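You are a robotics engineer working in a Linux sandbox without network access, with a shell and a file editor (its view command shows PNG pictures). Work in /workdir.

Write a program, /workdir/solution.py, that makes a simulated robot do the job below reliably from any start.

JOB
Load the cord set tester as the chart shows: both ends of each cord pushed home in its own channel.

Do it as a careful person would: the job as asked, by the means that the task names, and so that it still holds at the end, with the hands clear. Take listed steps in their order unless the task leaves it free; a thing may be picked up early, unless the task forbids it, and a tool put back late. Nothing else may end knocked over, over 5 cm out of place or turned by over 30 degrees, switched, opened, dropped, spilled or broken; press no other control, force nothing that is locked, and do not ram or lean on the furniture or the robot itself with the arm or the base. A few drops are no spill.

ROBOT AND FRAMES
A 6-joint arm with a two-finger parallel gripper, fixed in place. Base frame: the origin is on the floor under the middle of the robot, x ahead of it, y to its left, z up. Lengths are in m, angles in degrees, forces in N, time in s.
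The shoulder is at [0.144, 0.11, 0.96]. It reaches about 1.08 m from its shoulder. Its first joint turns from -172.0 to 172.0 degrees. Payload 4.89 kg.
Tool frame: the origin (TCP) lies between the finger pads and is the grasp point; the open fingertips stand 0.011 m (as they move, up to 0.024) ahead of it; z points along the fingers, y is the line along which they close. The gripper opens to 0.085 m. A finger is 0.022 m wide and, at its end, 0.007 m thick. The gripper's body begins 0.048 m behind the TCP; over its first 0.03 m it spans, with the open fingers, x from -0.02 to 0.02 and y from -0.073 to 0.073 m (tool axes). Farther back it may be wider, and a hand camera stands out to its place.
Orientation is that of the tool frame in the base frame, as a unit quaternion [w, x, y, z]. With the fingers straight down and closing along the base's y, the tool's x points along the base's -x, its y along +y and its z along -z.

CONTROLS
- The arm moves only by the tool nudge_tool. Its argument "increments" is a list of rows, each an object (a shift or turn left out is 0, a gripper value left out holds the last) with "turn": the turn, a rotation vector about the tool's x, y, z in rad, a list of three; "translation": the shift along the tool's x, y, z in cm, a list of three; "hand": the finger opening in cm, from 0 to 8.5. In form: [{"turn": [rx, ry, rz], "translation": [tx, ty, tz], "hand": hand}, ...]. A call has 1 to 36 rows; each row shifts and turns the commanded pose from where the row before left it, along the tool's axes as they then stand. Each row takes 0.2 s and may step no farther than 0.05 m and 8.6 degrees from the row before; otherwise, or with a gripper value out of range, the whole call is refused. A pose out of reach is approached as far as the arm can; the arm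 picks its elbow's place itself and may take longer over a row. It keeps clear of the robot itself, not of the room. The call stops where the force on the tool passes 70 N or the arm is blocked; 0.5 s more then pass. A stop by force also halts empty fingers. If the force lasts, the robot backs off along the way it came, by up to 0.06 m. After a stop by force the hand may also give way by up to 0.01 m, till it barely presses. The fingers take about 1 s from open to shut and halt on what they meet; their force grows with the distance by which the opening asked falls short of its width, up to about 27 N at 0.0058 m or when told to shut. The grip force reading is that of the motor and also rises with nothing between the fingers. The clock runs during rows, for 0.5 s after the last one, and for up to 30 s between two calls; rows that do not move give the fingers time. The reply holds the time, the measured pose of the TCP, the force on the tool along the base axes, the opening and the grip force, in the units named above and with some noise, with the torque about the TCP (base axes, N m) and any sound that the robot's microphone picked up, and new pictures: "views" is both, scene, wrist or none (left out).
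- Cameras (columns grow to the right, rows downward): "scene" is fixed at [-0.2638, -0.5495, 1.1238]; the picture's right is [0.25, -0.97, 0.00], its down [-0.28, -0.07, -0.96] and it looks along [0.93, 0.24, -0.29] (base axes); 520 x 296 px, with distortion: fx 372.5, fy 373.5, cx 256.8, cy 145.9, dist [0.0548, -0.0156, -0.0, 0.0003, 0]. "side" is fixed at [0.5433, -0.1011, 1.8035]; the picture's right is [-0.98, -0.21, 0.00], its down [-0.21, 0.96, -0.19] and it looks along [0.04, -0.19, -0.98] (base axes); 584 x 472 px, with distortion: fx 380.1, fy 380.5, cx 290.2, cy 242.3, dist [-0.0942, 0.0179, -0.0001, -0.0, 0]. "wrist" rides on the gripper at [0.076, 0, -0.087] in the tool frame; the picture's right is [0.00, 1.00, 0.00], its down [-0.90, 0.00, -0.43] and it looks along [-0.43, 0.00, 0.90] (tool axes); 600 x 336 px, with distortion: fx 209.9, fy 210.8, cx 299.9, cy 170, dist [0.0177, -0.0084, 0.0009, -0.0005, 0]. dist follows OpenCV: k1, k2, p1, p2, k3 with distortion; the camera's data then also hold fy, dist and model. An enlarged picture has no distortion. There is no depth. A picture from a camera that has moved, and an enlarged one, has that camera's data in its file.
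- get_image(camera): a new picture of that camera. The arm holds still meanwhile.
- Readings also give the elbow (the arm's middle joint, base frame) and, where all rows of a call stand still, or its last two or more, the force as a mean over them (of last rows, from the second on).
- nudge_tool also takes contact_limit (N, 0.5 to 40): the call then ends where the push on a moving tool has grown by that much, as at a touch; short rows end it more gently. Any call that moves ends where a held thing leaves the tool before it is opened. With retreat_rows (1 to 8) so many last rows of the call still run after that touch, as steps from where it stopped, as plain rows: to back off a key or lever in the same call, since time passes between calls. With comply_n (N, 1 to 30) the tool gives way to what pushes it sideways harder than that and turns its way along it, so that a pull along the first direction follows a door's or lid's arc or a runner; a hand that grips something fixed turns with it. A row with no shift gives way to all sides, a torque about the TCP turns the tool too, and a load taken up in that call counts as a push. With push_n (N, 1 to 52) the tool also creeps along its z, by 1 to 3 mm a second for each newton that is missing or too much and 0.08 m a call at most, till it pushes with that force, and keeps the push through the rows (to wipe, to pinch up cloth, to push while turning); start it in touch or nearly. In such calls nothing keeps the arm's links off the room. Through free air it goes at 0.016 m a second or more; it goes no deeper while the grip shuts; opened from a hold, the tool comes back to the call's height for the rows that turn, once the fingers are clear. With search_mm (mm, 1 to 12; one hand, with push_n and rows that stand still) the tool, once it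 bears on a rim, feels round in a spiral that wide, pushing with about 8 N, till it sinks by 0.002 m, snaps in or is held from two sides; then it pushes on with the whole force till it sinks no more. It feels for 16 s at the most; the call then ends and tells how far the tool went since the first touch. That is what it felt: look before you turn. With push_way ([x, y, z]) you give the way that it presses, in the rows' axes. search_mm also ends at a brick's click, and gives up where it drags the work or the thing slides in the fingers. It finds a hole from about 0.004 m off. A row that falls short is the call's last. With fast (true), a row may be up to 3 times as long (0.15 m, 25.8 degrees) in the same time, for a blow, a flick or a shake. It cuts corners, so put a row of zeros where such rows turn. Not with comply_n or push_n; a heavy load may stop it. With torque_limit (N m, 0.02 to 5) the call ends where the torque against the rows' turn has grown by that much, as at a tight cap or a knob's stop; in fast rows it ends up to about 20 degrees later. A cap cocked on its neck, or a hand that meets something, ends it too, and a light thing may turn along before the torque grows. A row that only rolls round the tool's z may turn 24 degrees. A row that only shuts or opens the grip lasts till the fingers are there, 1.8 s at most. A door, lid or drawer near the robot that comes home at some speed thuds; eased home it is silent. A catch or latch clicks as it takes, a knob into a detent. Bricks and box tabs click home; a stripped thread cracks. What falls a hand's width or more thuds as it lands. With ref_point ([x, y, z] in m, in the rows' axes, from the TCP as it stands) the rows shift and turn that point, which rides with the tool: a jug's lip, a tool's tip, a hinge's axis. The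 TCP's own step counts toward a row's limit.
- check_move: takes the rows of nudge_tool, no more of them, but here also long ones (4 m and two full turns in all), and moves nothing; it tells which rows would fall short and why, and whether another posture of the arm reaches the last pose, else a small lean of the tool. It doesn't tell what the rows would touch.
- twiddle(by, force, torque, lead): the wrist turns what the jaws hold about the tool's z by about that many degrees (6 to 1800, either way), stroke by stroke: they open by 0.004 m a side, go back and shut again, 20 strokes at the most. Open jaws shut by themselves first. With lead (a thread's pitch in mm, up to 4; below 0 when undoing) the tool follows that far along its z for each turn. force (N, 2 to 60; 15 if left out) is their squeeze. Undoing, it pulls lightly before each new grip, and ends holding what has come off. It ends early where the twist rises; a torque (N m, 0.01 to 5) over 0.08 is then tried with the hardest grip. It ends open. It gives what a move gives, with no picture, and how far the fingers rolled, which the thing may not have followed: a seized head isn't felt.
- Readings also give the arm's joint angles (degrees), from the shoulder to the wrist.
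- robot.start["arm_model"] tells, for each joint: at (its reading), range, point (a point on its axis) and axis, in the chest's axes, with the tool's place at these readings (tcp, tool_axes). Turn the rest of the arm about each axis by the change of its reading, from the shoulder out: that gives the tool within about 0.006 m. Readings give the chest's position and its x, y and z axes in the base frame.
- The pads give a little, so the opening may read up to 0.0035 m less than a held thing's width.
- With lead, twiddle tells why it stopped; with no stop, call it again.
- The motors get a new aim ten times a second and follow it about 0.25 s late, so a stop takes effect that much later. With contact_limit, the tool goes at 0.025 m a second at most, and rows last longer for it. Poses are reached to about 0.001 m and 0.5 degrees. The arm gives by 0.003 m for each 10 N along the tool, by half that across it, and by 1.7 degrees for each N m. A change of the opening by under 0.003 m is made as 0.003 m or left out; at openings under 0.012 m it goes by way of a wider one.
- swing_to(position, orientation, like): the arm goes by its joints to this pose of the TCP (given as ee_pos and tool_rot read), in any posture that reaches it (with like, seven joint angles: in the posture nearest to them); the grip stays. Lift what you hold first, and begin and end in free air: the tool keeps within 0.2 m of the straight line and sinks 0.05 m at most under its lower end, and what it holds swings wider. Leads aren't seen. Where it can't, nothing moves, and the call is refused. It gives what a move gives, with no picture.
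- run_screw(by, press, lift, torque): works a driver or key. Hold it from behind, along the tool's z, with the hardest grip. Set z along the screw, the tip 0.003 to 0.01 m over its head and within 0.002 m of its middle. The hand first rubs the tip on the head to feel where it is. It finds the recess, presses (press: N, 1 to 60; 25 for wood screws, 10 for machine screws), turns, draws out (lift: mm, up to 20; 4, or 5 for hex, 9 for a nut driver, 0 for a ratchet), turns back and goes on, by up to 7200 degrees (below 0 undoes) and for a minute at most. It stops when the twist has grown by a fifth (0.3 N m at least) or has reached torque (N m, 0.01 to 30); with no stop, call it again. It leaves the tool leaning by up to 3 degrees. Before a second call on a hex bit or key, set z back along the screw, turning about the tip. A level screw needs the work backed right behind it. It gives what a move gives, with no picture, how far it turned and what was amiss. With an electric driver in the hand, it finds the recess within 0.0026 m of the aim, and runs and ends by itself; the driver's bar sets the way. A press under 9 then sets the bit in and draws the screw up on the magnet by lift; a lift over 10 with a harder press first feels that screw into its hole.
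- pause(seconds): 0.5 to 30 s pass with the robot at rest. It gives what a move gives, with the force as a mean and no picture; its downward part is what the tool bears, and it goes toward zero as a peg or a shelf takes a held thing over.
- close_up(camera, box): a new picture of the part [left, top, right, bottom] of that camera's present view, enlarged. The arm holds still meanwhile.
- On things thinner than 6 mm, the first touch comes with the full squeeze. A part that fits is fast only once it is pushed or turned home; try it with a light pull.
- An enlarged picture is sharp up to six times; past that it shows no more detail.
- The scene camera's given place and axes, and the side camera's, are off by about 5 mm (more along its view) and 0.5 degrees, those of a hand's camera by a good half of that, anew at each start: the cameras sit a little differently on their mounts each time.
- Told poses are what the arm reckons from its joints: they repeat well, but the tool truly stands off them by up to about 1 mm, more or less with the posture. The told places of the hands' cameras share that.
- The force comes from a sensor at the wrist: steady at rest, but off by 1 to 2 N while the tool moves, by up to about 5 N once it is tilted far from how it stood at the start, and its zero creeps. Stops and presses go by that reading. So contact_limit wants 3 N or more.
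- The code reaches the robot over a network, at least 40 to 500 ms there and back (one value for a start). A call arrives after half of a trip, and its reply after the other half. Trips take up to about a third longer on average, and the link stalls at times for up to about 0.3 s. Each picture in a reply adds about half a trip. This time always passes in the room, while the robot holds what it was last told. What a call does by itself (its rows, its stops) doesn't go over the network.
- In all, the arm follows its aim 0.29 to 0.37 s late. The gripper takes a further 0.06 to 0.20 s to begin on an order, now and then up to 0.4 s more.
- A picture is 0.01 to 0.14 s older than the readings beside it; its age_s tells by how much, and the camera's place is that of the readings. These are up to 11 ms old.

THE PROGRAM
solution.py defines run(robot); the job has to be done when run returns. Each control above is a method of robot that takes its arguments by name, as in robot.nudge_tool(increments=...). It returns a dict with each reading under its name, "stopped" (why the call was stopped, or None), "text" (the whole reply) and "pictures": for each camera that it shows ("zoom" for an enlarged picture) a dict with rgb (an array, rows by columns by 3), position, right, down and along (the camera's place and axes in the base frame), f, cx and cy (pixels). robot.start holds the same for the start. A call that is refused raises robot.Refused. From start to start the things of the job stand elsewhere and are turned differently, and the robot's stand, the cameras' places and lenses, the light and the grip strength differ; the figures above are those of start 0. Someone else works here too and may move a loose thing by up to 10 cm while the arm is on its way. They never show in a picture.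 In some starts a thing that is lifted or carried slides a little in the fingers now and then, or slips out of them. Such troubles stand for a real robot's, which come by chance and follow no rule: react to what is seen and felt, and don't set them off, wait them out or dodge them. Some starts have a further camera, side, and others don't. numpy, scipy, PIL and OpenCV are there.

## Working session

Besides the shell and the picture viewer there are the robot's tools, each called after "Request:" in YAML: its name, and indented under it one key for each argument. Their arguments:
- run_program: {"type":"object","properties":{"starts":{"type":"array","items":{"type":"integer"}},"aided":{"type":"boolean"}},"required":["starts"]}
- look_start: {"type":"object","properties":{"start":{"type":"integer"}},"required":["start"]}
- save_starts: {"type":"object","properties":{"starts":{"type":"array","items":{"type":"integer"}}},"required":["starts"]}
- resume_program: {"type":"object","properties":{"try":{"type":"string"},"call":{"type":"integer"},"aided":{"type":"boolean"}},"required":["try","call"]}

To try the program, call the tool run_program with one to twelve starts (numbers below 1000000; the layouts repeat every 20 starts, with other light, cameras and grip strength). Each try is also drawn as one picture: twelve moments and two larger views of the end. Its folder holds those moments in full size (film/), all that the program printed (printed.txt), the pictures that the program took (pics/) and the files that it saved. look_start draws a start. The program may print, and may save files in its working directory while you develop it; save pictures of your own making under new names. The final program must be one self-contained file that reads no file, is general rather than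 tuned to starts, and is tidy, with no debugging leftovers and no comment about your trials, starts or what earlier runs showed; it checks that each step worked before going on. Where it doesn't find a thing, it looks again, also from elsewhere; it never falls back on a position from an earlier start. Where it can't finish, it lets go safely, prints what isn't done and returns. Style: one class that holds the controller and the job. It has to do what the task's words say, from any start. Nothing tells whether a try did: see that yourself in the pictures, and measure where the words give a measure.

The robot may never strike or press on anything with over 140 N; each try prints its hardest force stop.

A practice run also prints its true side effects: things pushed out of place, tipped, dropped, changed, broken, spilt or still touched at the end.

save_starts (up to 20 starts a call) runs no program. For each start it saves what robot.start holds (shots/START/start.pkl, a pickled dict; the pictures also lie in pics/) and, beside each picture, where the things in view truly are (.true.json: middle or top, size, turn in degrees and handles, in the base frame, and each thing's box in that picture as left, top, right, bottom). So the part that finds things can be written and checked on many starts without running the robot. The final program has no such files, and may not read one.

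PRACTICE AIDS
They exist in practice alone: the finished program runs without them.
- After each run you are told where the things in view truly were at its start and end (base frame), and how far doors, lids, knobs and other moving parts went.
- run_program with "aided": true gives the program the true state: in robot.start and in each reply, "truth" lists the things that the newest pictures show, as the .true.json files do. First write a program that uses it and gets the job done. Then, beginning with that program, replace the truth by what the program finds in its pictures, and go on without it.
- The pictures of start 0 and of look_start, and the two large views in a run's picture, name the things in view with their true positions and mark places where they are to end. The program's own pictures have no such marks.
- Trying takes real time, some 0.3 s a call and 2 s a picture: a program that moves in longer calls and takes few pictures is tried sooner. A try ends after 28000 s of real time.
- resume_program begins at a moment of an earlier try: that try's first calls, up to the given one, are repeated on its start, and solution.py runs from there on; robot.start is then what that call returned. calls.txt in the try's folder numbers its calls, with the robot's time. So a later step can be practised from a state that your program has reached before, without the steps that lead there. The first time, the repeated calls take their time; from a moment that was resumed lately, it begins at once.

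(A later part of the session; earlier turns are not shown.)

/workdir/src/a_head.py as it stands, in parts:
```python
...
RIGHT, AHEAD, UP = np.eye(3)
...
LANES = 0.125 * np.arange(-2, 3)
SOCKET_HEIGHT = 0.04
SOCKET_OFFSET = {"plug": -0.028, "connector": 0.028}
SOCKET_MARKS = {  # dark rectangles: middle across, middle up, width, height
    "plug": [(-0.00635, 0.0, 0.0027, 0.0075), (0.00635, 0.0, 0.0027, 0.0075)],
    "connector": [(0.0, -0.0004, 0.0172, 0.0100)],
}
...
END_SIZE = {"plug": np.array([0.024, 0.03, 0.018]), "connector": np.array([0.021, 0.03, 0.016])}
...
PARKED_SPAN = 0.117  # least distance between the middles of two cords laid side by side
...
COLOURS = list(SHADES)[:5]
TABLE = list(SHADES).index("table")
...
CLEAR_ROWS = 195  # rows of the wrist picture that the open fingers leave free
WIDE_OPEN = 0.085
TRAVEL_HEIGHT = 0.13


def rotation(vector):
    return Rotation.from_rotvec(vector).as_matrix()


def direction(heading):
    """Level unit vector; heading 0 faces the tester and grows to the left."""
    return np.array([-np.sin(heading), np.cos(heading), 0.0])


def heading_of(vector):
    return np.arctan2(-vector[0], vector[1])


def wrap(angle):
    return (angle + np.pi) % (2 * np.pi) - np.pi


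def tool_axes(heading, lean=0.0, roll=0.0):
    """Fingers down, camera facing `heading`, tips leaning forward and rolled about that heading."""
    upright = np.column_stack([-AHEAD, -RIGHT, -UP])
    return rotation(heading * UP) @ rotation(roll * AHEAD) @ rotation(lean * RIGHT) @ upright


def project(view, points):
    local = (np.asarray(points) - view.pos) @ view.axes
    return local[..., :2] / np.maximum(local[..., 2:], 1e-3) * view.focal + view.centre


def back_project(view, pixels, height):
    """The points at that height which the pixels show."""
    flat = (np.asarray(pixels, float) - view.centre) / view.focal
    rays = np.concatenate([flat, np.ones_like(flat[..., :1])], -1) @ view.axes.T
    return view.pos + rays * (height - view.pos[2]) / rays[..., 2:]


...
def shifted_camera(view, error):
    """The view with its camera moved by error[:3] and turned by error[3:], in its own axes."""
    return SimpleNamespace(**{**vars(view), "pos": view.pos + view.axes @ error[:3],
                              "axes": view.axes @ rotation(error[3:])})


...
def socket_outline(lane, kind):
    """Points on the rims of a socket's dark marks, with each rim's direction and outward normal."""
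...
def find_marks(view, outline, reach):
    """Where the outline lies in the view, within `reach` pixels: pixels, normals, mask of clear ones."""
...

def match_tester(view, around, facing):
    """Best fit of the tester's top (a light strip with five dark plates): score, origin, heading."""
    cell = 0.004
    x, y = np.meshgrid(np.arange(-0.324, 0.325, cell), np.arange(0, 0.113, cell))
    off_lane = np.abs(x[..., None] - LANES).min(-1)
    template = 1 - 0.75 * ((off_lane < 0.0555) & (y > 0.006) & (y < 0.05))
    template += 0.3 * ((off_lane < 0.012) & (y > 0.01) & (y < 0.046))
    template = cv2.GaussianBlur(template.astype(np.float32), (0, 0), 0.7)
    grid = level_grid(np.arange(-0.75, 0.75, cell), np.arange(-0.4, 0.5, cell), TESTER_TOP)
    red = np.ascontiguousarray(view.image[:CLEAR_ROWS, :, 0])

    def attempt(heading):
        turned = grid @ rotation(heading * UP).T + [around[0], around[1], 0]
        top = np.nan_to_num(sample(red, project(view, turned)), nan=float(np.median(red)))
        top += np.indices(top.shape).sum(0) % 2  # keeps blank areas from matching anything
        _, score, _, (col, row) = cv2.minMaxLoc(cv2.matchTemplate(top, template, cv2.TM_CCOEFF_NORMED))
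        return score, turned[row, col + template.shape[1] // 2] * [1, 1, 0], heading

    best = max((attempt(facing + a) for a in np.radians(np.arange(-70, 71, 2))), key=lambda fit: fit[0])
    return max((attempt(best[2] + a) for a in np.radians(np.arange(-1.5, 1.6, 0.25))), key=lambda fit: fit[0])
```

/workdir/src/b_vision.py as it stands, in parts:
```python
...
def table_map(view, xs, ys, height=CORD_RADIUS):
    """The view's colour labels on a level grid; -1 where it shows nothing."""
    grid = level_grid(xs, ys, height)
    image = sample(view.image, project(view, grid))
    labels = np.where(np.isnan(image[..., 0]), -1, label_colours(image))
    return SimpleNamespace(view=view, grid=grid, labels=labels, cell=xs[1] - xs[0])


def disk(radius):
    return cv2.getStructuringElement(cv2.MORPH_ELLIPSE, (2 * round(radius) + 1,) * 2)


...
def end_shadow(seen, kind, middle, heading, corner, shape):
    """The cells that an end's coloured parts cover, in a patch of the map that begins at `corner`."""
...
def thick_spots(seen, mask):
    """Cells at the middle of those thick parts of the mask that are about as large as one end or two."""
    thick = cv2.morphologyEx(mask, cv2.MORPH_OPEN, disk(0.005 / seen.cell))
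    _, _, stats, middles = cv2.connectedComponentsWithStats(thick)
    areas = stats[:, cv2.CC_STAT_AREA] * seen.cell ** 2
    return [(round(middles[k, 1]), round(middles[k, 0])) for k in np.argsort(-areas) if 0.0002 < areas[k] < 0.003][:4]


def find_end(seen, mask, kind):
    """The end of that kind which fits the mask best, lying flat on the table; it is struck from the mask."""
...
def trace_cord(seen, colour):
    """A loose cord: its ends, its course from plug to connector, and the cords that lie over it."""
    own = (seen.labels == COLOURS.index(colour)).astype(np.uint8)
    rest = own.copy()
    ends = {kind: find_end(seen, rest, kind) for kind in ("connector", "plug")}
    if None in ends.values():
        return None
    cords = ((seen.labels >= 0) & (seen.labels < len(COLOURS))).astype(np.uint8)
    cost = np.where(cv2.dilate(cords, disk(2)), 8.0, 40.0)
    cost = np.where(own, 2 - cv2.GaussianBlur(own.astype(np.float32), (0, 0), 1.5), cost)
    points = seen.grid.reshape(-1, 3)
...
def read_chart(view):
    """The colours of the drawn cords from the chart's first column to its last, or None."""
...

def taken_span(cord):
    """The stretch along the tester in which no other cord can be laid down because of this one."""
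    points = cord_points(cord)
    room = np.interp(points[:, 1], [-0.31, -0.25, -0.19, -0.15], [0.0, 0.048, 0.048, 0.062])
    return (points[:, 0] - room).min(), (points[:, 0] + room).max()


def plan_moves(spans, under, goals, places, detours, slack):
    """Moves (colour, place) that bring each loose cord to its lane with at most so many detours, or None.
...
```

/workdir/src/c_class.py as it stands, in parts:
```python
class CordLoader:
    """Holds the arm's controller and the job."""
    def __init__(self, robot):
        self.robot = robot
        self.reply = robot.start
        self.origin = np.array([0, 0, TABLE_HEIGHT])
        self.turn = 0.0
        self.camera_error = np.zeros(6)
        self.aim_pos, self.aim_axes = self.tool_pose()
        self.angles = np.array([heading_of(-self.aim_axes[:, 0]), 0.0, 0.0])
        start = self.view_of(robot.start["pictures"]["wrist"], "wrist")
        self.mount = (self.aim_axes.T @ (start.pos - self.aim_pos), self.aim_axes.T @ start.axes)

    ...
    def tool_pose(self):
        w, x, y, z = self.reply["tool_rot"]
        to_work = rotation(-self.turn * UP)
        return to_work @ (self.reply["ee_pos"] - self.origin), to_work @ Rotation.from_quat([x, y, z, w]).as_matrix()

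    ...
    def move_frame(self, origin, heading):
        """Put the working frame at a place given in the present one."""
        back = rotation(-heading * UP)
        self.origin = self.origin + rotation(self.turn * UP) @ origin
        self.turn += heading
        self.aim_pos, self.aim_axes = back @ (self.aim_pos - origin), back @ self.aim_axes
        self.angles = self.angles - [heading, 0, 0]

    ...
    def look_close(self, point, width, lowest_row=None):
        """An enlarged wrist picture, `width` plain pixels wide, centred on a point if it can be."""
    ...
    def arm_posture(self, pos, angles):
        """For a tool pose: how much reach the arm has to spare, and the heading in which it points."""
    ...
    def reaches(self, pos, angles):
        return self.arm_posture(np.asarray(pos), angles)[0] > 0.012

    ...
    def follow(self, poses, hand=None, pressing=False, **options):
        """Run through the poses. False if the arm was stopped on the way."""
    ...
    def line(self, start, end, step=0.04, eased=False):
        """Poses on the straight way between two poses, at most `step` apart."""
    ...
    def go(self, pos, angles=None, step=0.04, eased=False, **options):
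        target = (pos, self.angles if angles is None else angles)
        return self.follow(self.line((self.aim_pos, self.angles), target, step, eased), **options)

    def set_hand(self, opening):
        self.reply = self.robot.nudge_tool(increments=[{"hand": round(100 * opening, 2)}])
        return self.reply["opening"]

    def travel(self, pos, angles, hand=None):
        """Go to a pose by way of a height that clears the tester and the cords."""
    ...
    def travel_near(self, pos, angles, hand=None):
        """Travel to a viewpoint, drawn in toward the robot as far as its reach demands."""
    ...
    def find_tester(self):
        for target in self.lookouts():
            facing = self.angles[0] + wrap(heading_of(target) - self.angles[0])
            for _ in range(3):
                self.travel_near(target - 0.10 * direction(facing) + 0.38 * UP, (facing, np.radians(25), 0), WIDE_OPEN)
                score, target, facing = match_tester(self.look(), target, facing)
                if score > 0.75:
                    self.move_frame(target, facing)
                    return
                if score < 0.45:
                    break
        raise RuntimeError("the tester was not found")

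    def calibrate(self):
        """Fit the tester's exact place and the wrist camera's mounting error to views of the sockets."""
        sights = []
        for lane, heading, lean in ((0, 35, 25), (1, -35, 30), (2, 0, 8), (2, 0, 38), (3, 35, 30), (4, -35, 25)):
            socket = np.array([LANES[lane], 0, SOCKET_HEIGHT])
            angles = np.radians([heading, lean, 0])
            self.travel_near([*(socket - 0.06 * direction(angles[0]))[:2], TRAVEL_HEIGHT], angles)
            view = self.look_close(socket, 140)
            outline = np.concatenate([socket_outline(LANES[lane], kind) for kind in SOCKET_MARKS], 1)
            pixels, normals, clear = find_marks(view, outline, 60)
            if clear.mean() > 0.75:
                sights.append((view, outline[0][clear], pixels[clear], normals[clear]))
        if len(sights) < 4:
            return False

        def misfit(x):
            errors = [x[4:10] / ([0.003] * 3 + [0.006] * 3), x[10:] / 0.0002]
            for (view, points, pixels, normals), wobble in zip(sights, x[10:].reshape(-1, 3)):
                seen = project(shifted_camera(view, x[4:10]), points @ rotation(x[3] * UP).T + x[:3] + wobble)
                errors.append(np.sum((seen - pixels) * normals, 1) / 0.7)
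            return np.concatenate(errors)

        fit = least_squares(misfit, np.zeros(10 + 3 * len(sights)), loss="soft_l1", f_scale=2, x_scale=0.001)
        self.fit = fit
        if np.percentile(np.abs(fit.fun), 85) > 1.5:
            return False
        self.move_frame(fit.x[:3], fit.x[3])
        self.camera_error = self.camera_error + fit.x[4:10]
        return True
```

View /workdir/tmp/show.png

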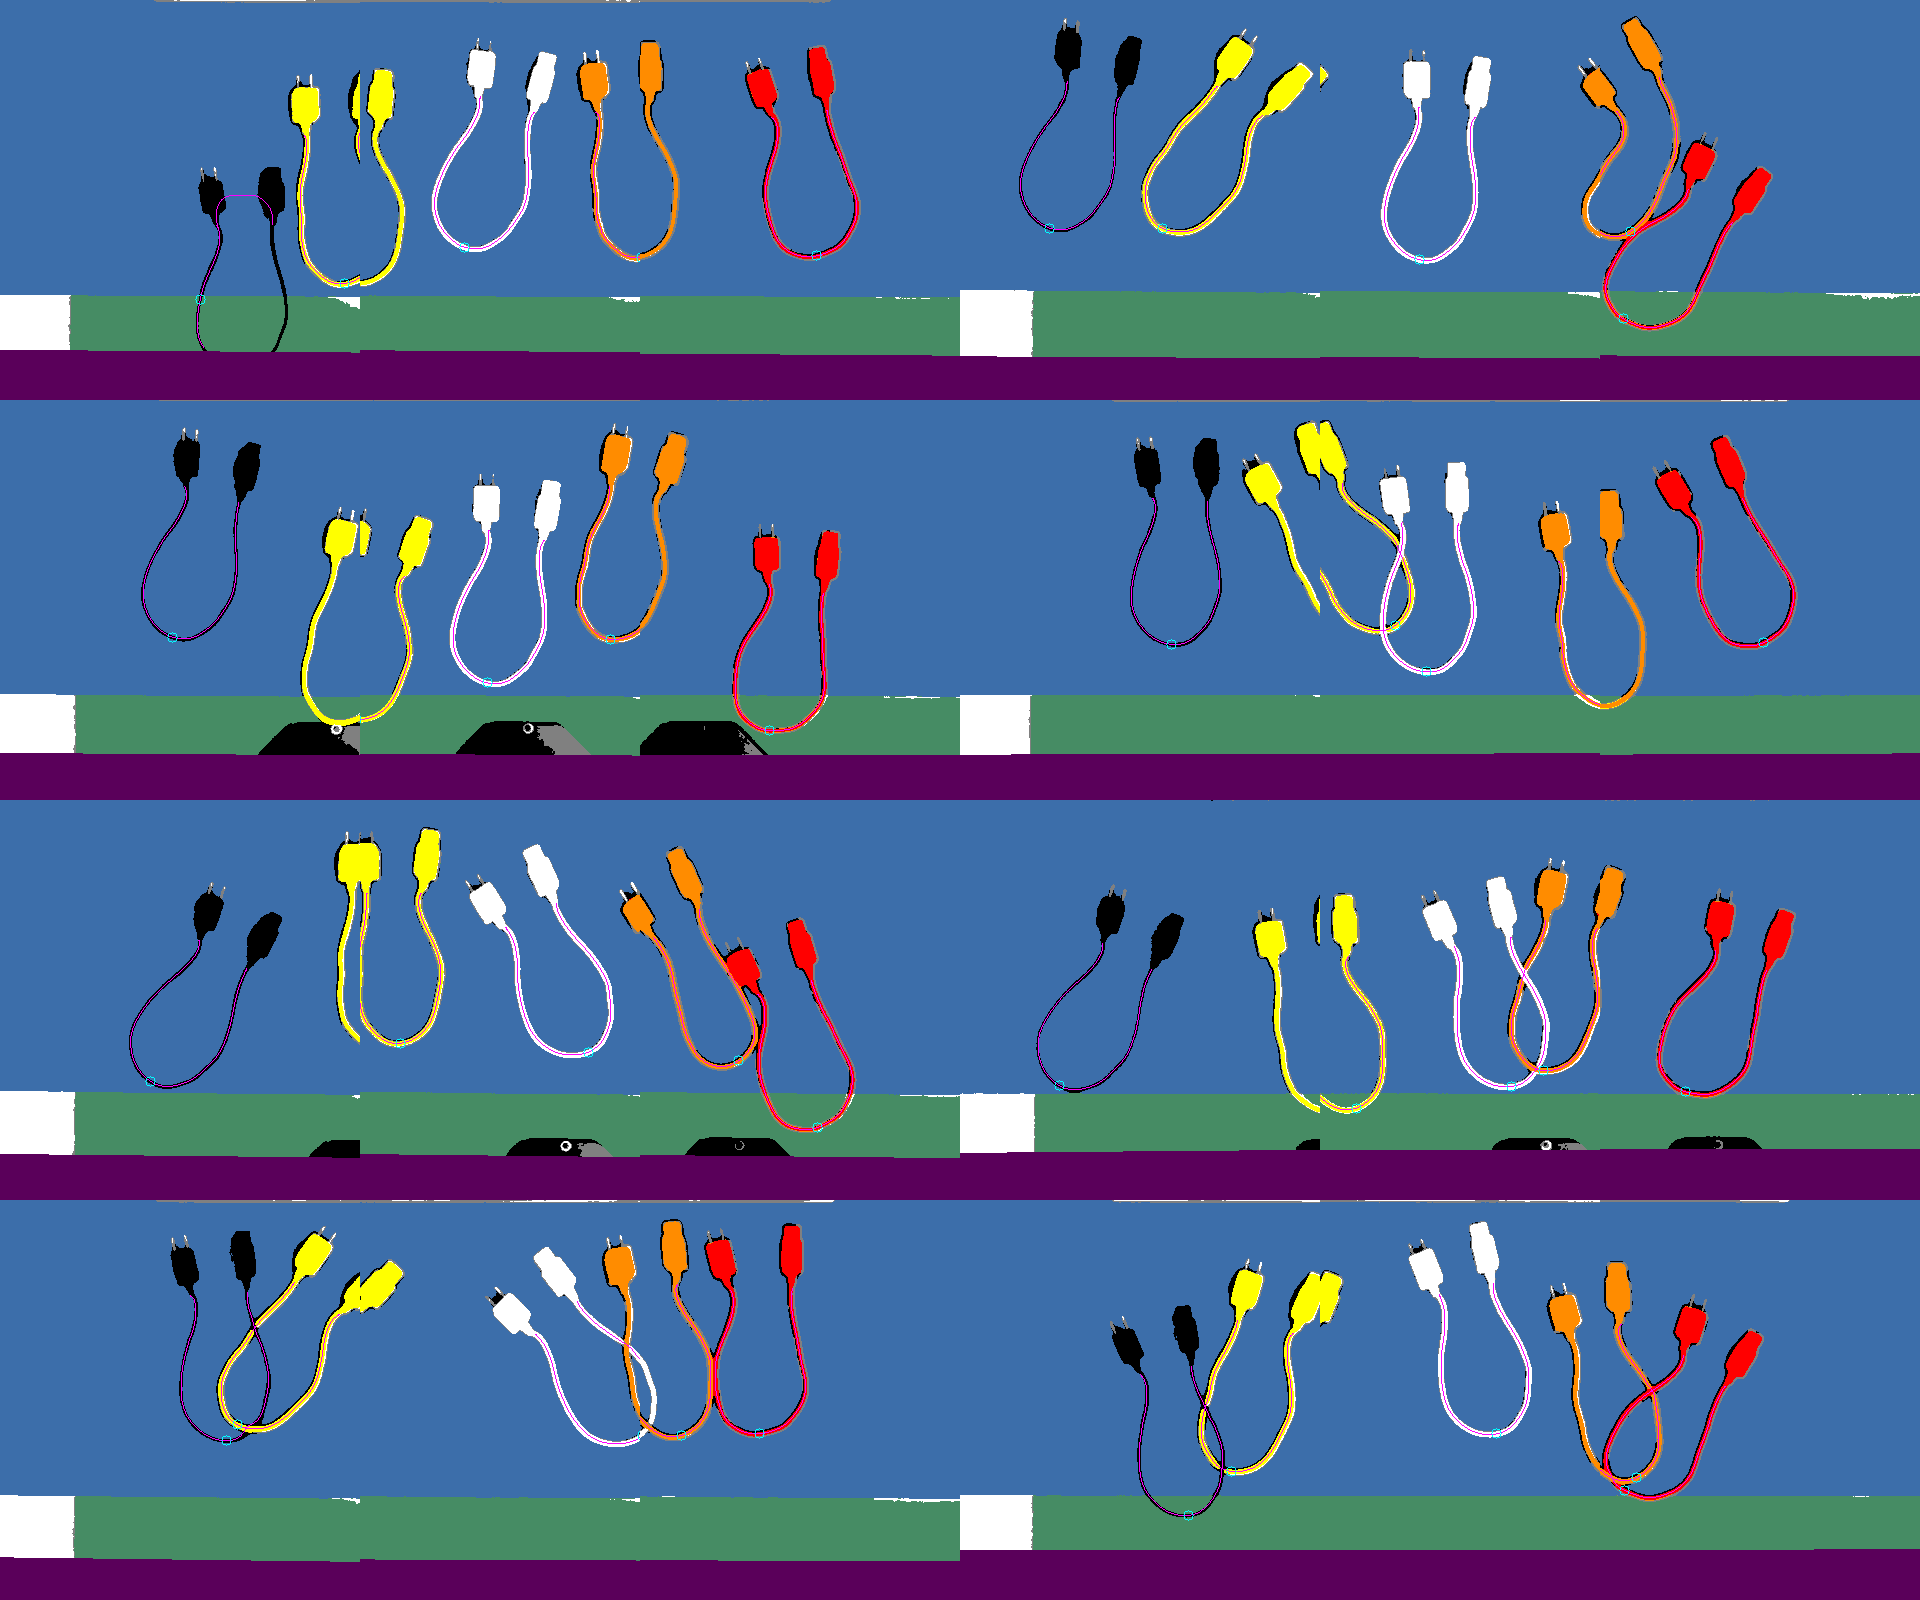

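```bash
cd /workdir && python3 - <<'EOF'
p='src/c_class.py'; s=open(p).read()
s=s[:s.index("    def calibrate(self):")]
s+='''    def calibrate(self):
        """Fit the tester's exact place and the wrist camera's mounting error to views of the sockets."""
        sights = []
        for lane, heading, lean, height in ((2, 0, 25, 0.36), (0, 35, 25, 0.13), (1, -35, 30, 0.13), (2, 0, 8, 0.13),
                                            (2, 0, 38, 0.13), (3, 35, 30, 0.13), (4, -35, 25, 0.13), (3, 0, 15, 0.3)):
            socket = np.array([LANES[lane], 0, SOCKET_HEIGHT])
            angles = np.radians([heading, lean, 0])
            self.travel_near([*(socket - (0.03 + height / 4) * direction(angles[0]))[:2], height], angles)
            outline = np.concatenate([socket_outline(LANES[lane], kind) for kind in SOCKET_MARKS], 1)
            sights.append((self.look_close(socket, 140 if height < 0.2 else 100), outline))
        error = fit_sights(sights)
        if error is not None:
            self.move_frame(error[:3], error[3])
            self.camera_error = self.camera_error + error[4:]
        return error is not None

    def consult_chart(self):
        """The lane of each cord, as the chart behind the tester shows."""
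        for across, back, height, lean in ((0, 0.12, 0.28, 62), (0, 0.16, 0.33, 55), (0.12, 0.12, 0.3, 60),
                                           (-0.12, 0.12, 0.3, 60), (0, 0.08, 0.34, 52)):
            self.travel_near([across, -back, height], np.radians([0, lean, 0]))
            order = read_chart(self.look_close([across, 0.25, 0.16], 340, CLEAR_ROWS))
            if order:
                return dict(zip(order, LANES))
        raise RuntimeError("the chart could not be read")

    # ---- the cords on the table

    def look_down(self, across, back=0.21, height=0.39, lean=0):
        """A map of the table from above a place in front of the tester."""
        self.travel_near([across, -back, height], np.radians([0, lean, 0]), WIDE_OPEN)
        view = self.look_close([self.aim_pos[0], -back, 0], 348, CLEAR_ROWS)
        seen = back_project(view, np.array([[0, 0], view.image.shape[1::-1]]), 0)
        near, far = np.sort(seen[:, 1])
        return table_map(view, np.arange(*np.sort(seen[:, 0]), 0.001), np.arange(near, min(far, 0), 0.001))

    def survey(self, colours):
        """The loose cords of these colours that can be made out, by colour."""
        sides = (-0.28, 0.0, 0.28) if self.aim_pos[0] < 0 else (0.28, 0.0, -0.28)
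        maps = [self.look_down(across) for across in sides]
        if self.table is None:
            self.table = table_edges(maps)
        cords = {}
        for colour in colours:
            sightings = sorted(((seen, seen.grid[spot]) for seen in maps for spot in thick_spots(seen, mask_of(seen, colour))
                                if self.table.left < seen.grid[spot][0] < self.table.right),
                               key=lambda pair: abs(pair[1][0] - pair[0].view.pos[0]))
            tried = list({id(seen): seen for seen, _ in sightings}.values())
            again = (self.look_down(np.clip(sightings[0][1][0] + aside, -0.45, 0.5), back, 0.42)
                     for aside, back in ((0, 0.27), (0.1, 0.2), (-0.1, 0.33)) if sightings)
            cord = next(filter(None, (trace_cord(seen, colour) for seen in itertools.chain(tried, again))), None)
            if cord:
                cords[colour] = cord
        return cords

    def next_move(self, cords):
        """Which cord to carry next and where along the tester to lay it down."""
        spans = {colour: taken_span(cord) for colour, cord in cords.items()}
        under = {colour: {other for other in cord.under if other in cords and colour not in cords[other].under}
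                 for colour, cord in cords.items()}
        filled = [self.lanes[colour] for colour in COLOURS if colour not in cords and self.seated[colour]]
        places = [place for place in np.arange(self.table.left + 0.125, self.table.right - 0.075, 0.005)
                  if all(abs(place - lane) > PARKED_SPAN - 0.01 for lane in filled)
                  and self.reaches([place, -TOUCH_DOWN, CARRY_HEIGHT], (np.pi / 2, 0, 0))]
        for slack, order in itertools.product((0, 0.01, 0.025, 0.05, 1), (under, {})):
            for detours in range(4):
                moves = plan_moves(spans, order, self.lanes, places, detours, slack + 0.004 * max(0, self.detours - 4))
                if moves:
                    return moves[0]

    # ---- carrying a cord by the middle of its loop

    def lower_onto(self, pos, angles, opening):
        """Bring the open fingers down round something; False, with the hand raised, if they land on anything."""
        self.travel(pos + 0.028 * UP, angles, opening)
        if self.go(pos, step=0.007, contact_limit=8):
            return True
        self.rise()
        return False

    def rise(self):
        self.go(np.array([*self.aim_pos[:2], TRAVEL_HEIGHT]), step=0.025)

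    def take_loop(self, cord, others):
        """Grip a cord near its middle. Gives the heading that puts the plug on the left, or None."""
        point, along = loop_hold(cord, others)
        arm = self.arm_posture(point, (0, 0, 0))[1]
        heading, final = arm + wrap(heading_of(-along) - arm), np.pi / 2
        if abs(heading - arm) > np.radians(140):
            heading, final = arm + wrap(heading_of(along) - arm), -np.pi / 2
        angles = np.array([heading, 0, 0])
        self.travel(np.array([*point[:2], TRAVEL_HEIGHT]), angles, LOOP_OPENING)
        near = np.arange(-0.025, 0.025, 0.0005)
        seen = table_map(self.look_close(point, 170, CLEAR_ROWS - 10), point[0] + near, point[1] + near)
        point = cord_nearby(seen, cord.colour, point, along)
        if point is None:
            return None
        sag = 0.012 if point[1] < self.table.front - 0.025 else 0.0
        if not self.lower_onto(np.array([*point[:2], LOOP_GRIP_HEIGHT - sag]), angles, LOOP_OPENING):
            return None
        if 0.0015 < self.set_hand(0) < 0.0068:
            return final
        self.let_go(LOOP_OPENING)
        return None

    def let_go(self, opening):
        self.set_hand(opening)
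        self.rise()

    def carry(self, cord, place, others):
        """Hang a cord from its middle and lay it down at `place` with its ends toward the tester."""
        final = self.take_loop(cord, others)
        if final is None:
            return False
        start, angles = self.aim_pos.copy(), self.angles
        foot = np.mean([end.middle + 0.02 * direction(end.heading) for end in cord.ends.values()], 0)
        top = np.array([foot[0], min(foot[1], -TOUCH_DOWN), start[2] + HANG - 0.02])
        lift = [(pos, angles) for pos in swing_path(start, top, 14)]
        high = (np.array([*top[:2], CARRY_HEIGHT]), angles)
        over = (np.array([place, -0.13, CARRY_HEIGHT]), np.array([final, 0, 0]))
        touch = np.array([place, -TOUCH_DOWN, HANG + 0.006])
        down = [(pos, over[1]) for pos in swing_path(np.array([place, -TOUCH_DOWN - 0.205, 0.028]), touch, 14)[-2::-1]]
        down.append((np.array([place, -TOUCH_DOWN - 0.205, 0.028]), over[1]))
        held = (self.follow(lift + self.line(lift[-1], high, 0.025) + self.line(high, over, 0.03, eased=True))
                and self.follow(self.line(over, (touch, over[1]), 0.02, eased=True))
                and self.follow(down))
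        self.let_go(LOOP_OPENING)
        return held

    # ---- plugging in

    def find_in_lane(self, colour, kind):
        """A loose end in front of its socket, if it lies so that the hand can take it; else None."""
        seen = self.look_down(self.lanes[colour] + SOCKET_OFFSET[kind], 0.115, 0.17, 9)
        mask = mask_of(seen, colour)
        for other in self.seated[colour]:
            shadow = end_shadow(seen, other, self.home(colour, other), 0, seen.grid[0, 0], mask.shape)
            mask[cv2.dilate(shadow, disk(3)) > 0] = 0
        if kind == "plug" and not self.seated[colour]:
            find_end(seen, mask, "connector")
        end = find_end(seen, mask, kind)
        if end and abs(end.heading) < np.radians(75) and abs(end.middle[0] - self.home(colour, kind)[0]) < 0.09:
            return end
        return None

    def home(self, colour, kind):
        """Where the middle of an end's body is once it is pushed home."""
        return np.array([self.lanes[colour] + SOCKET_OFFSET[kind], -END_SIZE[kind][1] / 2, SOCKET_HEIGHT])

    def take_end(self, kind, middle, heading):
        """Grip an end by the sides of its body and note how it sits in the hand."""
        angles = np.array([heading, END_LEAN, 0])
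        above = END_GRIP_HEIGHT - END_SIZE["plug"][2] / 2
        pos = middle + above * UP - (0.001 + above * np.tan(END_LEAN)) * direction(heading)
        pos[2] = max(pos[2], END_GRIP_HEIGHT)
        if not self.lower_onto(pos, angles, END_OPENING):
            return False
        if not -0.0022 < self.set_hand(0) - END_SIZE[kind][0] < 0.002:
            self.let_go(END_OPENING)
            return False
        pos, axes = self.tool_pose()
        self.grip = SimpleNamespace(offset=axes.T @ (middle - pos) * [1, 0, 1], lean=END_LEAN)
        return True

    def holding_at(self, middle, heading=0.0):
        """The tool pose that has the held end level, with the middle of its body at that place."""
        angles = np.array([heading, self.grip.lean, 0])
        return middle - tool_axes(*angles) @ self.grip.offset, angles

    def bring_to_socket(self, colour, kind):
        home = self.home(colour, kind)
        lifted = (self.aim_pos + (SOCKET_HEIGHT - END_SIZE[kind][2] / 2) * UP, self.angles)
        ready = self.holding_at(home - STAND_OFF * AHEAD)
        square = (np.array([ready[0][0], min(ready[0][1], lifted[0][1] + 0.02), ready[0][2]]), ready[1])
        return self.follow(self.line((self.aim_pos, self.angles), lifted, 0.011) + self.line(lifted, square, 0.015)
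                           + self.line(square, ready, 0.015))

    def push_home(self, colour, kind):
        """Ease the held end's pins into their socket and push it home. True once it is there."""
        home = self.home(colour, kind)
        self.look_close(home + 0.002 * AHEAD, 130)
        for aside, up in ((0, 0), (0, 1.4), (0, -1.4), (1.6, 0), (-1.6, 0)):
            aim = home + np.array([aside, 0, up]) / 1000
            if not self.go(*self.holding_at(aim - 0.02 * AHEAD), step=0.005):
                return False
            entered = self.go(*self.holding_at(aim - 0.0105 * AHEAD), step=0.002, contact_limit=12, pressing=True)
            if entered and self.shortfall(home) < 0.013:
                self.go(*self.holding_at(aim + 0.007 * AHEAD), step=0.002, contact_limit=28, pressing=True)
                snapped = "snap" in str(self.reply.get("heard"))
                short = self.shortfall(home)
                self.aim_pos, self.aim_axes = self.tool_pose()
                self.follow([(self.aim_pos, self.angles)])
                return snapped or short < 0.002
            self.aim_pos, self.aim_axes = self.tool_pose()
            self.go(self.aim_pos - 0.005 * AHEAD)
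        return False

    def shortfall(self, home):
        """How far the held end still is from home, by the arm's reckoning."""
        pos, axes = self.tool_pose()
        return (home - pos - axes @ self.grip.offset)[1]

    def put_back(self, colour, kind):
        """Draw the held end away from its socket and set it down on the table."""
        away = self.home(colour, kind) - 0.065 * AHEAD
        if self.go(*self.holding_at(away), step=0.006):
            self.go(*self.holding_at(np.array([*away[:2], END_SIZE[kind][2] / 2 + 0.002])), step=0.007, contact_limit=6)
        self.let_go(END_OPENING)

    def plug_in(self, colour):
        """Push both ends of a cord that lies in its lane home. False if it has to be laid anew."""
        for kind in ("plug", "connector"):
            for _ in range(5):
                end = self.find_in_lane(colour, kind)
                if end is None:
                    return False
                if not self.take_end(kind, end.middle, end.heading):
                    continue
                if self.bring_to_socket(colour, kind) and self.push_home(colour, kind):
                    self.let_go(END_OPENING)
                    self.seated[colour].add(kind)
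                    break
                self.put_back(colour, kind)
            else:
                return False
        return True

    # ---- the job

    def load(self):
        self.find_tester()
        self.lanes = self.consult_chart()
        for _ in range(25):
            loose = [colour for colour in COLOURS if not self.seated[colour]]
            if not loose:
                break
            cords = self.survey(loose)
            if not cords:
                break
            colour, place = self.next_move(cords)
            self.detours += place != self.lanes[colour]
            others = [cord for cord in cords.values() if cord.colour != colour]
            if self.carry(cords[colour], place, others) and place == self.lanes[colour]:
                self.plug_in(colour)
        self.look_down(0.0)
'''
s=s.replace('''                    self.move_frame(target, facing)
                    return
''','''                    self.move_frame(target, facing)
                    if self.calibrate():
                        return
                    target, facing = np.zeros(3), 0.0
''')
s=s.replace('''        self.mount = (''','''        self.table = None
        self.lanes = {}
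        self.seated = {colour: set() for colour in COLOURS}
        self.detours = 0
        self.grip = None
        self.mount = (''')
open(p,'w').write(s)

p='src/a_head.py'; s=open(p).read()
s=s.replace("TRAVEL_HEIGHT = 0.13\n",'''TRAVEL_HEIGHT = 0.13
LOOP_OPENING, LOOP_GRIP_HEIGHT = 0.024, 0.025
HANG, CARRY_HEIGHT = 0.229, 0.31  # how far a cord hangs below the tool, and the tool's height then
TOUCH_DOWN = 0.06  # how far from the tester a hanging cord's ends are set on the table
END_OPENING, END_GRIP_HEIGHT, END_LEAN = 0.038, 0.0268, np.radians(12)
STAND_OFF = 0.024  # from home to where a held end is checked before it goes in
''')
s=s.replace("def match_tester(",'''def fit_sights(sights):
    """Error of the tester's place (shift, turn) and of the camera's mount from (view, outline) pairs, or None."""
    spread = np.array([1, 1, 0.0005, 1] + [0.003] * 3 + [0.005] * 3 + [0.00025] * 3 * len(sights))
    error = np.zeros(len(spread))

    def corrected(view, x, k):
        view = shifted_camera(view, x[4:10])
        back = rotation(-x[3] * UP)
        view.pos, view.axes = back @ (view.pos - x[:3] - x[10 + 3 * k:13 + 3 * k]), back @ view.axes
        return view

    def misfit(x):
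        errors = [np.sum((project(corrected(view, x, k), outline[0]) - pixels) * normals, 1) * clear / 0.7
                  for k, ((view, outline), (pixels, normals, clear)) in enumerate(zip(sights, marks))]
        return np.concatenate([*errors, x / spread])

    for _ in range(2):
        marks = [find_marks(corrected(view, error, k), outline, 70) for k, (view, outline) in enumerate(sights)]
        marks = [(pixels, normals, clear * (clear.mean() > 0.75)) for pixels, normals, clear in marks]
        fit = least_squares(misfit, error, loss="soft_l1", f_scale=2, x_scale=0.001)
        error = fit.x
    if sum(clear.any() for _, _, clear in marks) < 5 or np.percentile(np.abs(fit.fun), 80) > 2.5:
        return None
    return error[:10]


def match_tester(''')
open(p,'w').write(s)

p='src/b_vision.py'; s=open(p).read()
s=s.replace("def disk(radius):",'''def mask_of(seen, colour):
    return (seen.labels == COLOURS.index(colour)).astype(np.uint8)


def table_edges(maps):
    """Where the blue table ends to the left, to the right and in front."""
    across = np.concatenate([seen.grid[0, (seen.labels == TABLE).mean(0) > 0.3, 0] for seen in maps])
    front = np.median([seen.grid[(seen.labels == TABLE).mean(1) > 0.3, 0, 1].min() for seen in maps])
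    return SimpleNamespace(left=across.min(), right=across.max(), front=front)


def disk(radius):''')
s=s.replace("own = (seen.labels == COLOURS.index(colour)).astype(np.uint8)","own = mask_of(seen, colour)")
s=s.replace("def taken_span(",'''def loop_hold(cord, others):
    """Where to grip a cord, near its middle and clear of the others, and its direction toward the connector."""
    off_middle = np.abs(cord.run - cord.run[-1] / 2)
    crowd = cKDTree(np.vstack([np.full((1, 3), 9.0), *map(cord_points, others)])[:, :2])
    room = np.minimum(crowd.query(cord.course[:, :2])[0], 0.024)
    k = np.argmax(np.where(off_middle < 0.03, room - 0.35 * off_middle, -1))
    along = cord.course[k + 6] - cord.course[k - 6]
    return cord.course[k], along / np.linalg.norm(along)


def cord_nearby(seen, colour, point, along):
    """The point on the cord abreast of `point`, if the cord still runs there in that direction; else None."""
    across = np.cross(along, UP)
    offsets = (seen.grid[mask_of(seen, colour) > 0] - point) @ np.column_stack([along, across])
    offsets = offsets[(np.abs(offsets) < [0.009, 0.013]).all(1)]
    if len(offsets) * seen.cell ** 2 < 0.00002 or offsets[:, 0].std() < 1.4 * offsets[:, 1].std():
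        return None
    return point + np.median(offsets[:, 1]) * across


def swing_path(low, high, count):
    """Points from beyond `low` to `high` on a flattened quarter circle, as a cord's middle goes round its ends."""
    parts = (1 - np.cos(np.pi * np.arange(1, count + 1) / count)) / 2
    level = (1 - np.cos(np.pi / 2 * parts) + parts) / 2
    up = (np.sin(np.pi / 2 * parts) + parts) / 2
    return low + (high - low) * np.column_stack([level, level, up])


def taken_span(''')
open(p,'w').write(s)
EOF
cat > src/t_debug.py <<'EOF'


import pickle as _pk, sys as _sys, time as _time, traceback as _tb
_LOG=[]; _OUT=[]
def _p(*a):
    _OUT.append(' '.join(str(x) for x in a))
def _instrument(j):
    np.set_printoptions(suppress=True,precision=1,linewidth=200)
    vo=j.view_of
    def view_of(picture,camera):
        v=vo(picture,camera); f=_sys._getframe(2); names=[]
        while f and len(names)<4: names.append(f.f_code.co_name); f=f.f_back
        d=dict(vars(v)); d['image']=cv2.imencode('.png',d['image'].astype(np.uint8))[1]
        _LOG.append(dict(view=d,who=names,t=j.reply['t'],pose=j.tool_pose(),grip=dict(vars(j.grip)) if j.grip else None,ctx=dict(_CTX),opening=j.reply['opening']))
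        return v
    j.view_of=view_of
    _CTX={}
    nt=j.robot.nudge_tool
    class Rb:
        def __getattr__(s,k): return getattr(rob,k)
        def nudge_tool(s,**k):
            r=nt(**k)
            if r['stopped'] or r.get('heard') or k.get('contact_limit',0)>10:
                _p('     t%.0f'%r['t'],'stop:',str(r['stopped'])[:90],'heard:',r.get('heard'),'F',rotation(-j.turn*UP)@r['force'],'open',r['opening'])
            return r
    rob=j.robot; j.robot=Rb()
    def fmt(x):
        if isinstance(x,SimpleNamespace):
            if hasattr(x,'colour'): return x.colour
            if hasattr(x,'middle'): return '%s %s %.0f° s%.2f'%(x.kind,x.middle*1000,np.degrees(x.heading),x.score)
        if isinstance(x,dict): return list(x)
        if isinstance(x,(list,tuple)): return [fmt(y) for y in x]
        if isinstance(x,np.ndarray): return x*1000
        if isinstance(x,float): return round(float(x),4)
        return x
    def spy(name):
        m=getattr(j,name)
        def w(*a,**k):
            if a and isinstance(a[0],str) and a[0] in COLOURS: _CTX['colour']=a[0]; _CTX['kind']=a[1] if len(a)>1 else None
            r=m(*a,**k); _p('t%.0f'%j.reply['t'],name,fmt(a[:2]) if name not in('next_move','survey','take_loop','shortfall') else '','->',fmt(r),'open %.1f'%(j.reply['opening']*1000) if name.startswith('take') else ''); return r
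        setattr(j,name,w)
    for n in _SPY:
        if hasattr(j,n): spy(n)
_SPY='calibrate consult_chart survey next_move take_loop carry find_in_lane take_end bring_to_socket push_home shortfall put_back plug_in'.split()
def run(robot):
    j=CordLoader(robot); _instrument(j)
    try: j.load()
    except Exception: _p(_tb.format_exc()); print(_tb.format_exc()[-600:])
    _p('seated',j.seated,'table',j.table,'err',j.camera_error*1000,'origin',j.origin.round(4).tolist())
    print('seated',sum(map(len,j.seated.values())))
    open('log.txt','w').write('\n'.join(_OUT)+'\n')
    _pk.dump(dict(log=_LOG,origin=j.origin,turn=j.turn,err=j.camera_error),open('log.pkl','wb'))
EOF
cat src/a_head.py src/b_vision.py src/c_class.py src/t_debug.py > solution.py; python3 -c "import solution"
```

```text
(no output)
```

Request:
run_program:
  starts: [1]

```text
start 1: the program ran to its end; ended at 609 s after 282 calls; force stops 0; side effects: none; picture: runs/010_start1/film.png
truly, at the start (base frame, m): white cord middle [0.425, -0.362, 0.744]; white plug middle [0.508, -0.438, 0.749], turned -141.0 degrees; white connector middle [0.457, -0.47, 0.748], turned -149.0 degrees; orange cord middle [0.291, -0.506, 0.744]; orange plug middle [0.404, -0.512, 0.749], turned -107.0 degrees; orange connector middle [0.385, -0.569, 0.748], turned -115.0 degrees; black cord middle [0.626, -0.096, 0.744]; black plug middle [0.689, -0.19, 0.749], turned -153.0 degrees; black connector middle [0.632, -0.209, 0.748], turned -161.0 degrees; red cord middle [0.236, -0.605, 0.744]; red plug middle [0.319, -0.681, 0.749], turned -139.0 degrees; red connector middle [0.268, -0.713, 0.748], turned -146.0 degrees; yellow cord middle [0.485, -0.277, 0.744]; yellow plug middle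 [0.592, -0.313, 0.749], turned -125.0 degrees; yellow connector middle [0.559, -0.363, 0.748], turned -133.0 degrees
truly, at the end (base frame, m): white cord middle [0.679, -0.234, 0.761]; white plug middle [0.771, -0.293, 0.78], turned -135.0 degrees; white connector middle [0.731, -0.332, 0.78], turned -135.0 degrees; orange cord middle [0.583, -0.331, 0.761]; orange plug middle [0.682, -0.381, 0.78], turned -135.0 degrees; orange connector middle [0.643, -0.42, 0.78], turned -135.0 degrees; black cord middle [0.473, -0.389, 0.757]; black plug middle [0.594, -0.469, 0.78], turned 45.0 degrees; black connector middle [0.547, -0.321, 0.748], turned 85.0 degrees; red cord middle [0.416, -0.497, 0.761]; red plug middle [0.506, -0.558, 0.78], turned -135.0 degrees; red connector middle [0.466, -0.597, 0.78], turned -135.0 degrees; yellow cord middle [0.317, -0.595, 0.761]; yellow plug middle [0.417, -0.646, 0.78], turned -135.0 degrees; yellow connector middle [0.377, -0.685, 0.78], turned -135.0 degrees
seated 9
```

```bash
cd /workdir && cut -c1-170 runs/010_start1/log.txt | grep -v "bring_to_socket.*True" | head -130
```

```text
t27 calibrate [] -> True 
t32 consult_chart [] -> ['white', 'orange', 'black', 'red', 'yellow'] 
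t42 survey  -> ['white', 'orange', 'black', 'red', 'yellow'] 
t42 next_move  -> ['black', -0.4919] 
t52 take_loop  -> None open 24.5
t52 carry ['black', -0.4919] -> False 
t62 survey  -> ['white', 'orange', 'black', 'red', 'yellow'] 
t62 next_move  -> ['white', -0.4919] 
t77 take_loop  -> 1.5708 open 4.6
t98 carry ['white', -0.4919] -> True 
t108 survey  -> ['white', 'orange', 'black', 'red', 'yellow'] 
t108 next_move  -> ['orange', -0.3719] 
t121 take_loop  -> -1.5708 open 4.6
t143 carry ['orange', -0.3719] -> True 
t153 survey  -> ['white', 'orange', 'black', 'red', 'yellow'] 
t153 next_move  -> ['red', 0.125] 
t166 take_loop  -> 1.5708 open 4.6
t184 carry ['red', 0.125] -> True 
t188 find_in_lane ['red', 'plug'] -> plug [ 86.6 -96.6   9. ] 10° s0.88 
t195 take_end ['plug', array([ 86.6, -96.6,   9. ])] -> True open 24.1
     t201 stop: None heard: None F [ 1.7 -2.  -0.4] open 0.0241
t201 shortfall  -> 0.011 
     t204 stop: None heard: snap F [  2.9 -18.7   2.6] open 0.0241
t204 shortfall  -> -0.0012 
t205 push_home ['red', 'plug'] -> True 
t210 find_in_lane ['red', 'connector'] -> connector [179.5 -97.4   8. ] -24° s0.87 
t217 take_end ['connector', array([179.5, -97.4,   8. ])] -> True open 20.6
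     t224 stop: None heard: None F [ 1.  -3.3 -0.8] open 0.0213
t224 shortfall  -> 0.012 
     t227 stop: None heard: snap F [  2.2 -26.    3.7] open 0.0206
t227 shortfall  -> 0.001 
t228 push_home ['red', 'connector'] -> True 
t232 plug_in ['red'] -> True 
t242 survey  -> ['white', 'orange', 'black', 'yellow'] 
t242 next_move  -> ['yellow', 0.25] 
t255 take_loop  -> 1.5708 open 3.8
t275 carry ['yellow', 0.25] -> True 
t278 find_in_lane ['yellow', 'plug'] -> plug [216.5 -88.8   9. ] 0° s0.90 
t285 take_end ['plug', array([216.5, -88.8,   9. ])] -> True open 24.1
     t292 stop: None heard: None F [ 2.  -3.5 -1.1] open 0.0241
t292 shortfall  -> 0.0115 
     t295 stop: None heard: snap F [  2.8 -23.8   2.3] open 0.0241
t295 shortfall  -> -0.0 
t296 push_home ['yellow', 'plug'] -> True 
t302 find_in_lane ['yellow', 'connector'] -> connector [290.6 -85.    8. ] -22° s0.88 
t309 take_end ['connector', array([290.6, -85. ,   8. ])] -> True open 21.3
     t315 stop: None heard: None F [ 1.8 -4.2 -0.5] open 0.0206
t315 shortfall  -> 0.0121 
     t318 stop: None heard: snap F [  0.3 -25.3   2.8] open 0.0206
t318 shortfall  -> 0.0012 
t319 push_home ['yellow', 'connector'] -> True 
t323 plug_in ['yellow'] -> True 
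t333 survey  -> ['white', 'orange', 'black'] 
t333 next_move  -> ['orange', -0.125] 
     t344 stop: stopped in row 5: the force on the tool changed by as much as was asked; the commanded pos heard: None F [0.  0.  1.1] open 0.0245
t346 take_loop  -> None open 24.5
t346 carry ['orange', -0.125] -> False 
t356 survey  -> ['white', 'orange', 'black'] 
t356 next_move  -> ['orange', -0.125] 
t370 take_loop  -> 1.5708 open 3.8
t388 carry ['orange', -0.125] -> True 
t392 find_in_lane ['orange', 'plug'] -> plug [-195.8 -117.6    9. ] 12° s0.90 
t399 take_end ['plug', array([-195.8, -117.6,    9. ])] -> True open 24.1
     t406 stop: stopped in row 5: the force on the tool changed by as much as was asked; the commanded pos heard: None F [1.6 1.  0.3] open 0.0241
     t411 stop: None heard: None F [ 3.  -2.1 -1.8] open 0.0241
t411 shortfall  -> 0.0114 
     t414 stop: None heard: snap F [  3.7 -19.    1.4] open 0.0241
t414 shortfall  -> -0.0005 
t415 push_home ['orange', 'plug'] -> True 
t420 find_in_lane ['orange', 'connector'] -> connector [-83.9 -76.9   8. ] -8° s0.89 
t427 take_end ['connector', array([-83.9, -76.9,   8. ])] -> True open 20.6
     t433 stop: None heard: None F [ 2.7 -5.   0.3] open 0.0206
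t433 shortfall  -> 0.0118 
     t436 stop: None heard: snap F [  3.2 -25.    4.8] open 0.0206
t436 shortfall  -> 0.0011 
t437 push_home ['orange', 'connector'] -> True 
t441 plug_in ['orange'] -> True 
t450 survey  -> ['white', 'black'] 
t450 next_move  -> ['black', 0.0] 
t463 take_loop  -> 1.5708 open 4.6
t485 carry ['black', 0.0] -> True 
t489 find_in_lane ['black', 'plug'] -> plug [  8.  -66.4   9. ] 2° s0.86 
t496 take_end ['plug', array([  8. , -66.4,   9. ])] -> True open 24.1
     t502 stop: None heard: None F [ 2.7 -3.3  0.3] open 0.0241
t502 shortfall  -> 0.0114 
     t505 stop: None heard: snap F [  4.3 -20.4   3. ] open 0.0241
t505 shortfall  -> -0.0003 
t506 push_home ['black', 'plug'] -> True 
t512 find_in_lane ['black', 'connector'] -> None 
t512 plug_in ['black'] -> False 
t523 survey  -> ['white'] 
t523 next_move  -> ['white', -0.25] 
t536 take_loop  -> 1.5708 open 3.8
t553 carry ['white', -0.25] -> True 
t557 find_in_lane ['white', 'plug'] -> plug [-287.3  -96.1    9. ] 6° s0.93 
t564 take_end ['plug', array([-287.3,  -96.1,    9. ])] -> True open 24.1
     t570 stop: stopped in row 5: the force on the tool changed by as much as was asked; the commanded pos heard: None F [ 0.6 -1.1 -1.4] open 0.0241
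     t575 stop: None heard: None F [-0.2 -3.5 -3.3] open 0.0241
t575 shortfall  -> 0.0114 
     t578 stop: None heard: snap F [  3.2 -22.8   1. ] open 0.0241
t578 shortfall  -> -0.0003 
t579 push_home ['white', 'plug'] -> True 
t584 find_in_lane ['white', 'connector'] -> connector [-205.2  -90.     8. ] -20° s0.91 
t592 take_end ['connector', array([-205.2,  -90. ,    8. ])] -> True open 21.3
     t598 stop: None heard: None F [ 2.5 -3.4 -1.4] open 0.0213
t598 shortfall  -> 0.0115 
     t601 stop: None heard: snap F [  3.8 -22.1   3.3] open 0.0206
t601 shortfall  -> 0.0003 
t602 push_home ['white', 'connector'] -> True 
t606 plug_in ['white'] -> True 
seated {'white': {'plug', 'connector'}, 'orange': {'plug', 'connector'}, 'black': {'plug'}, 'red': {'plug', 'connector'}, 'yellow': {'plug', 'connector'}} table namespace
```

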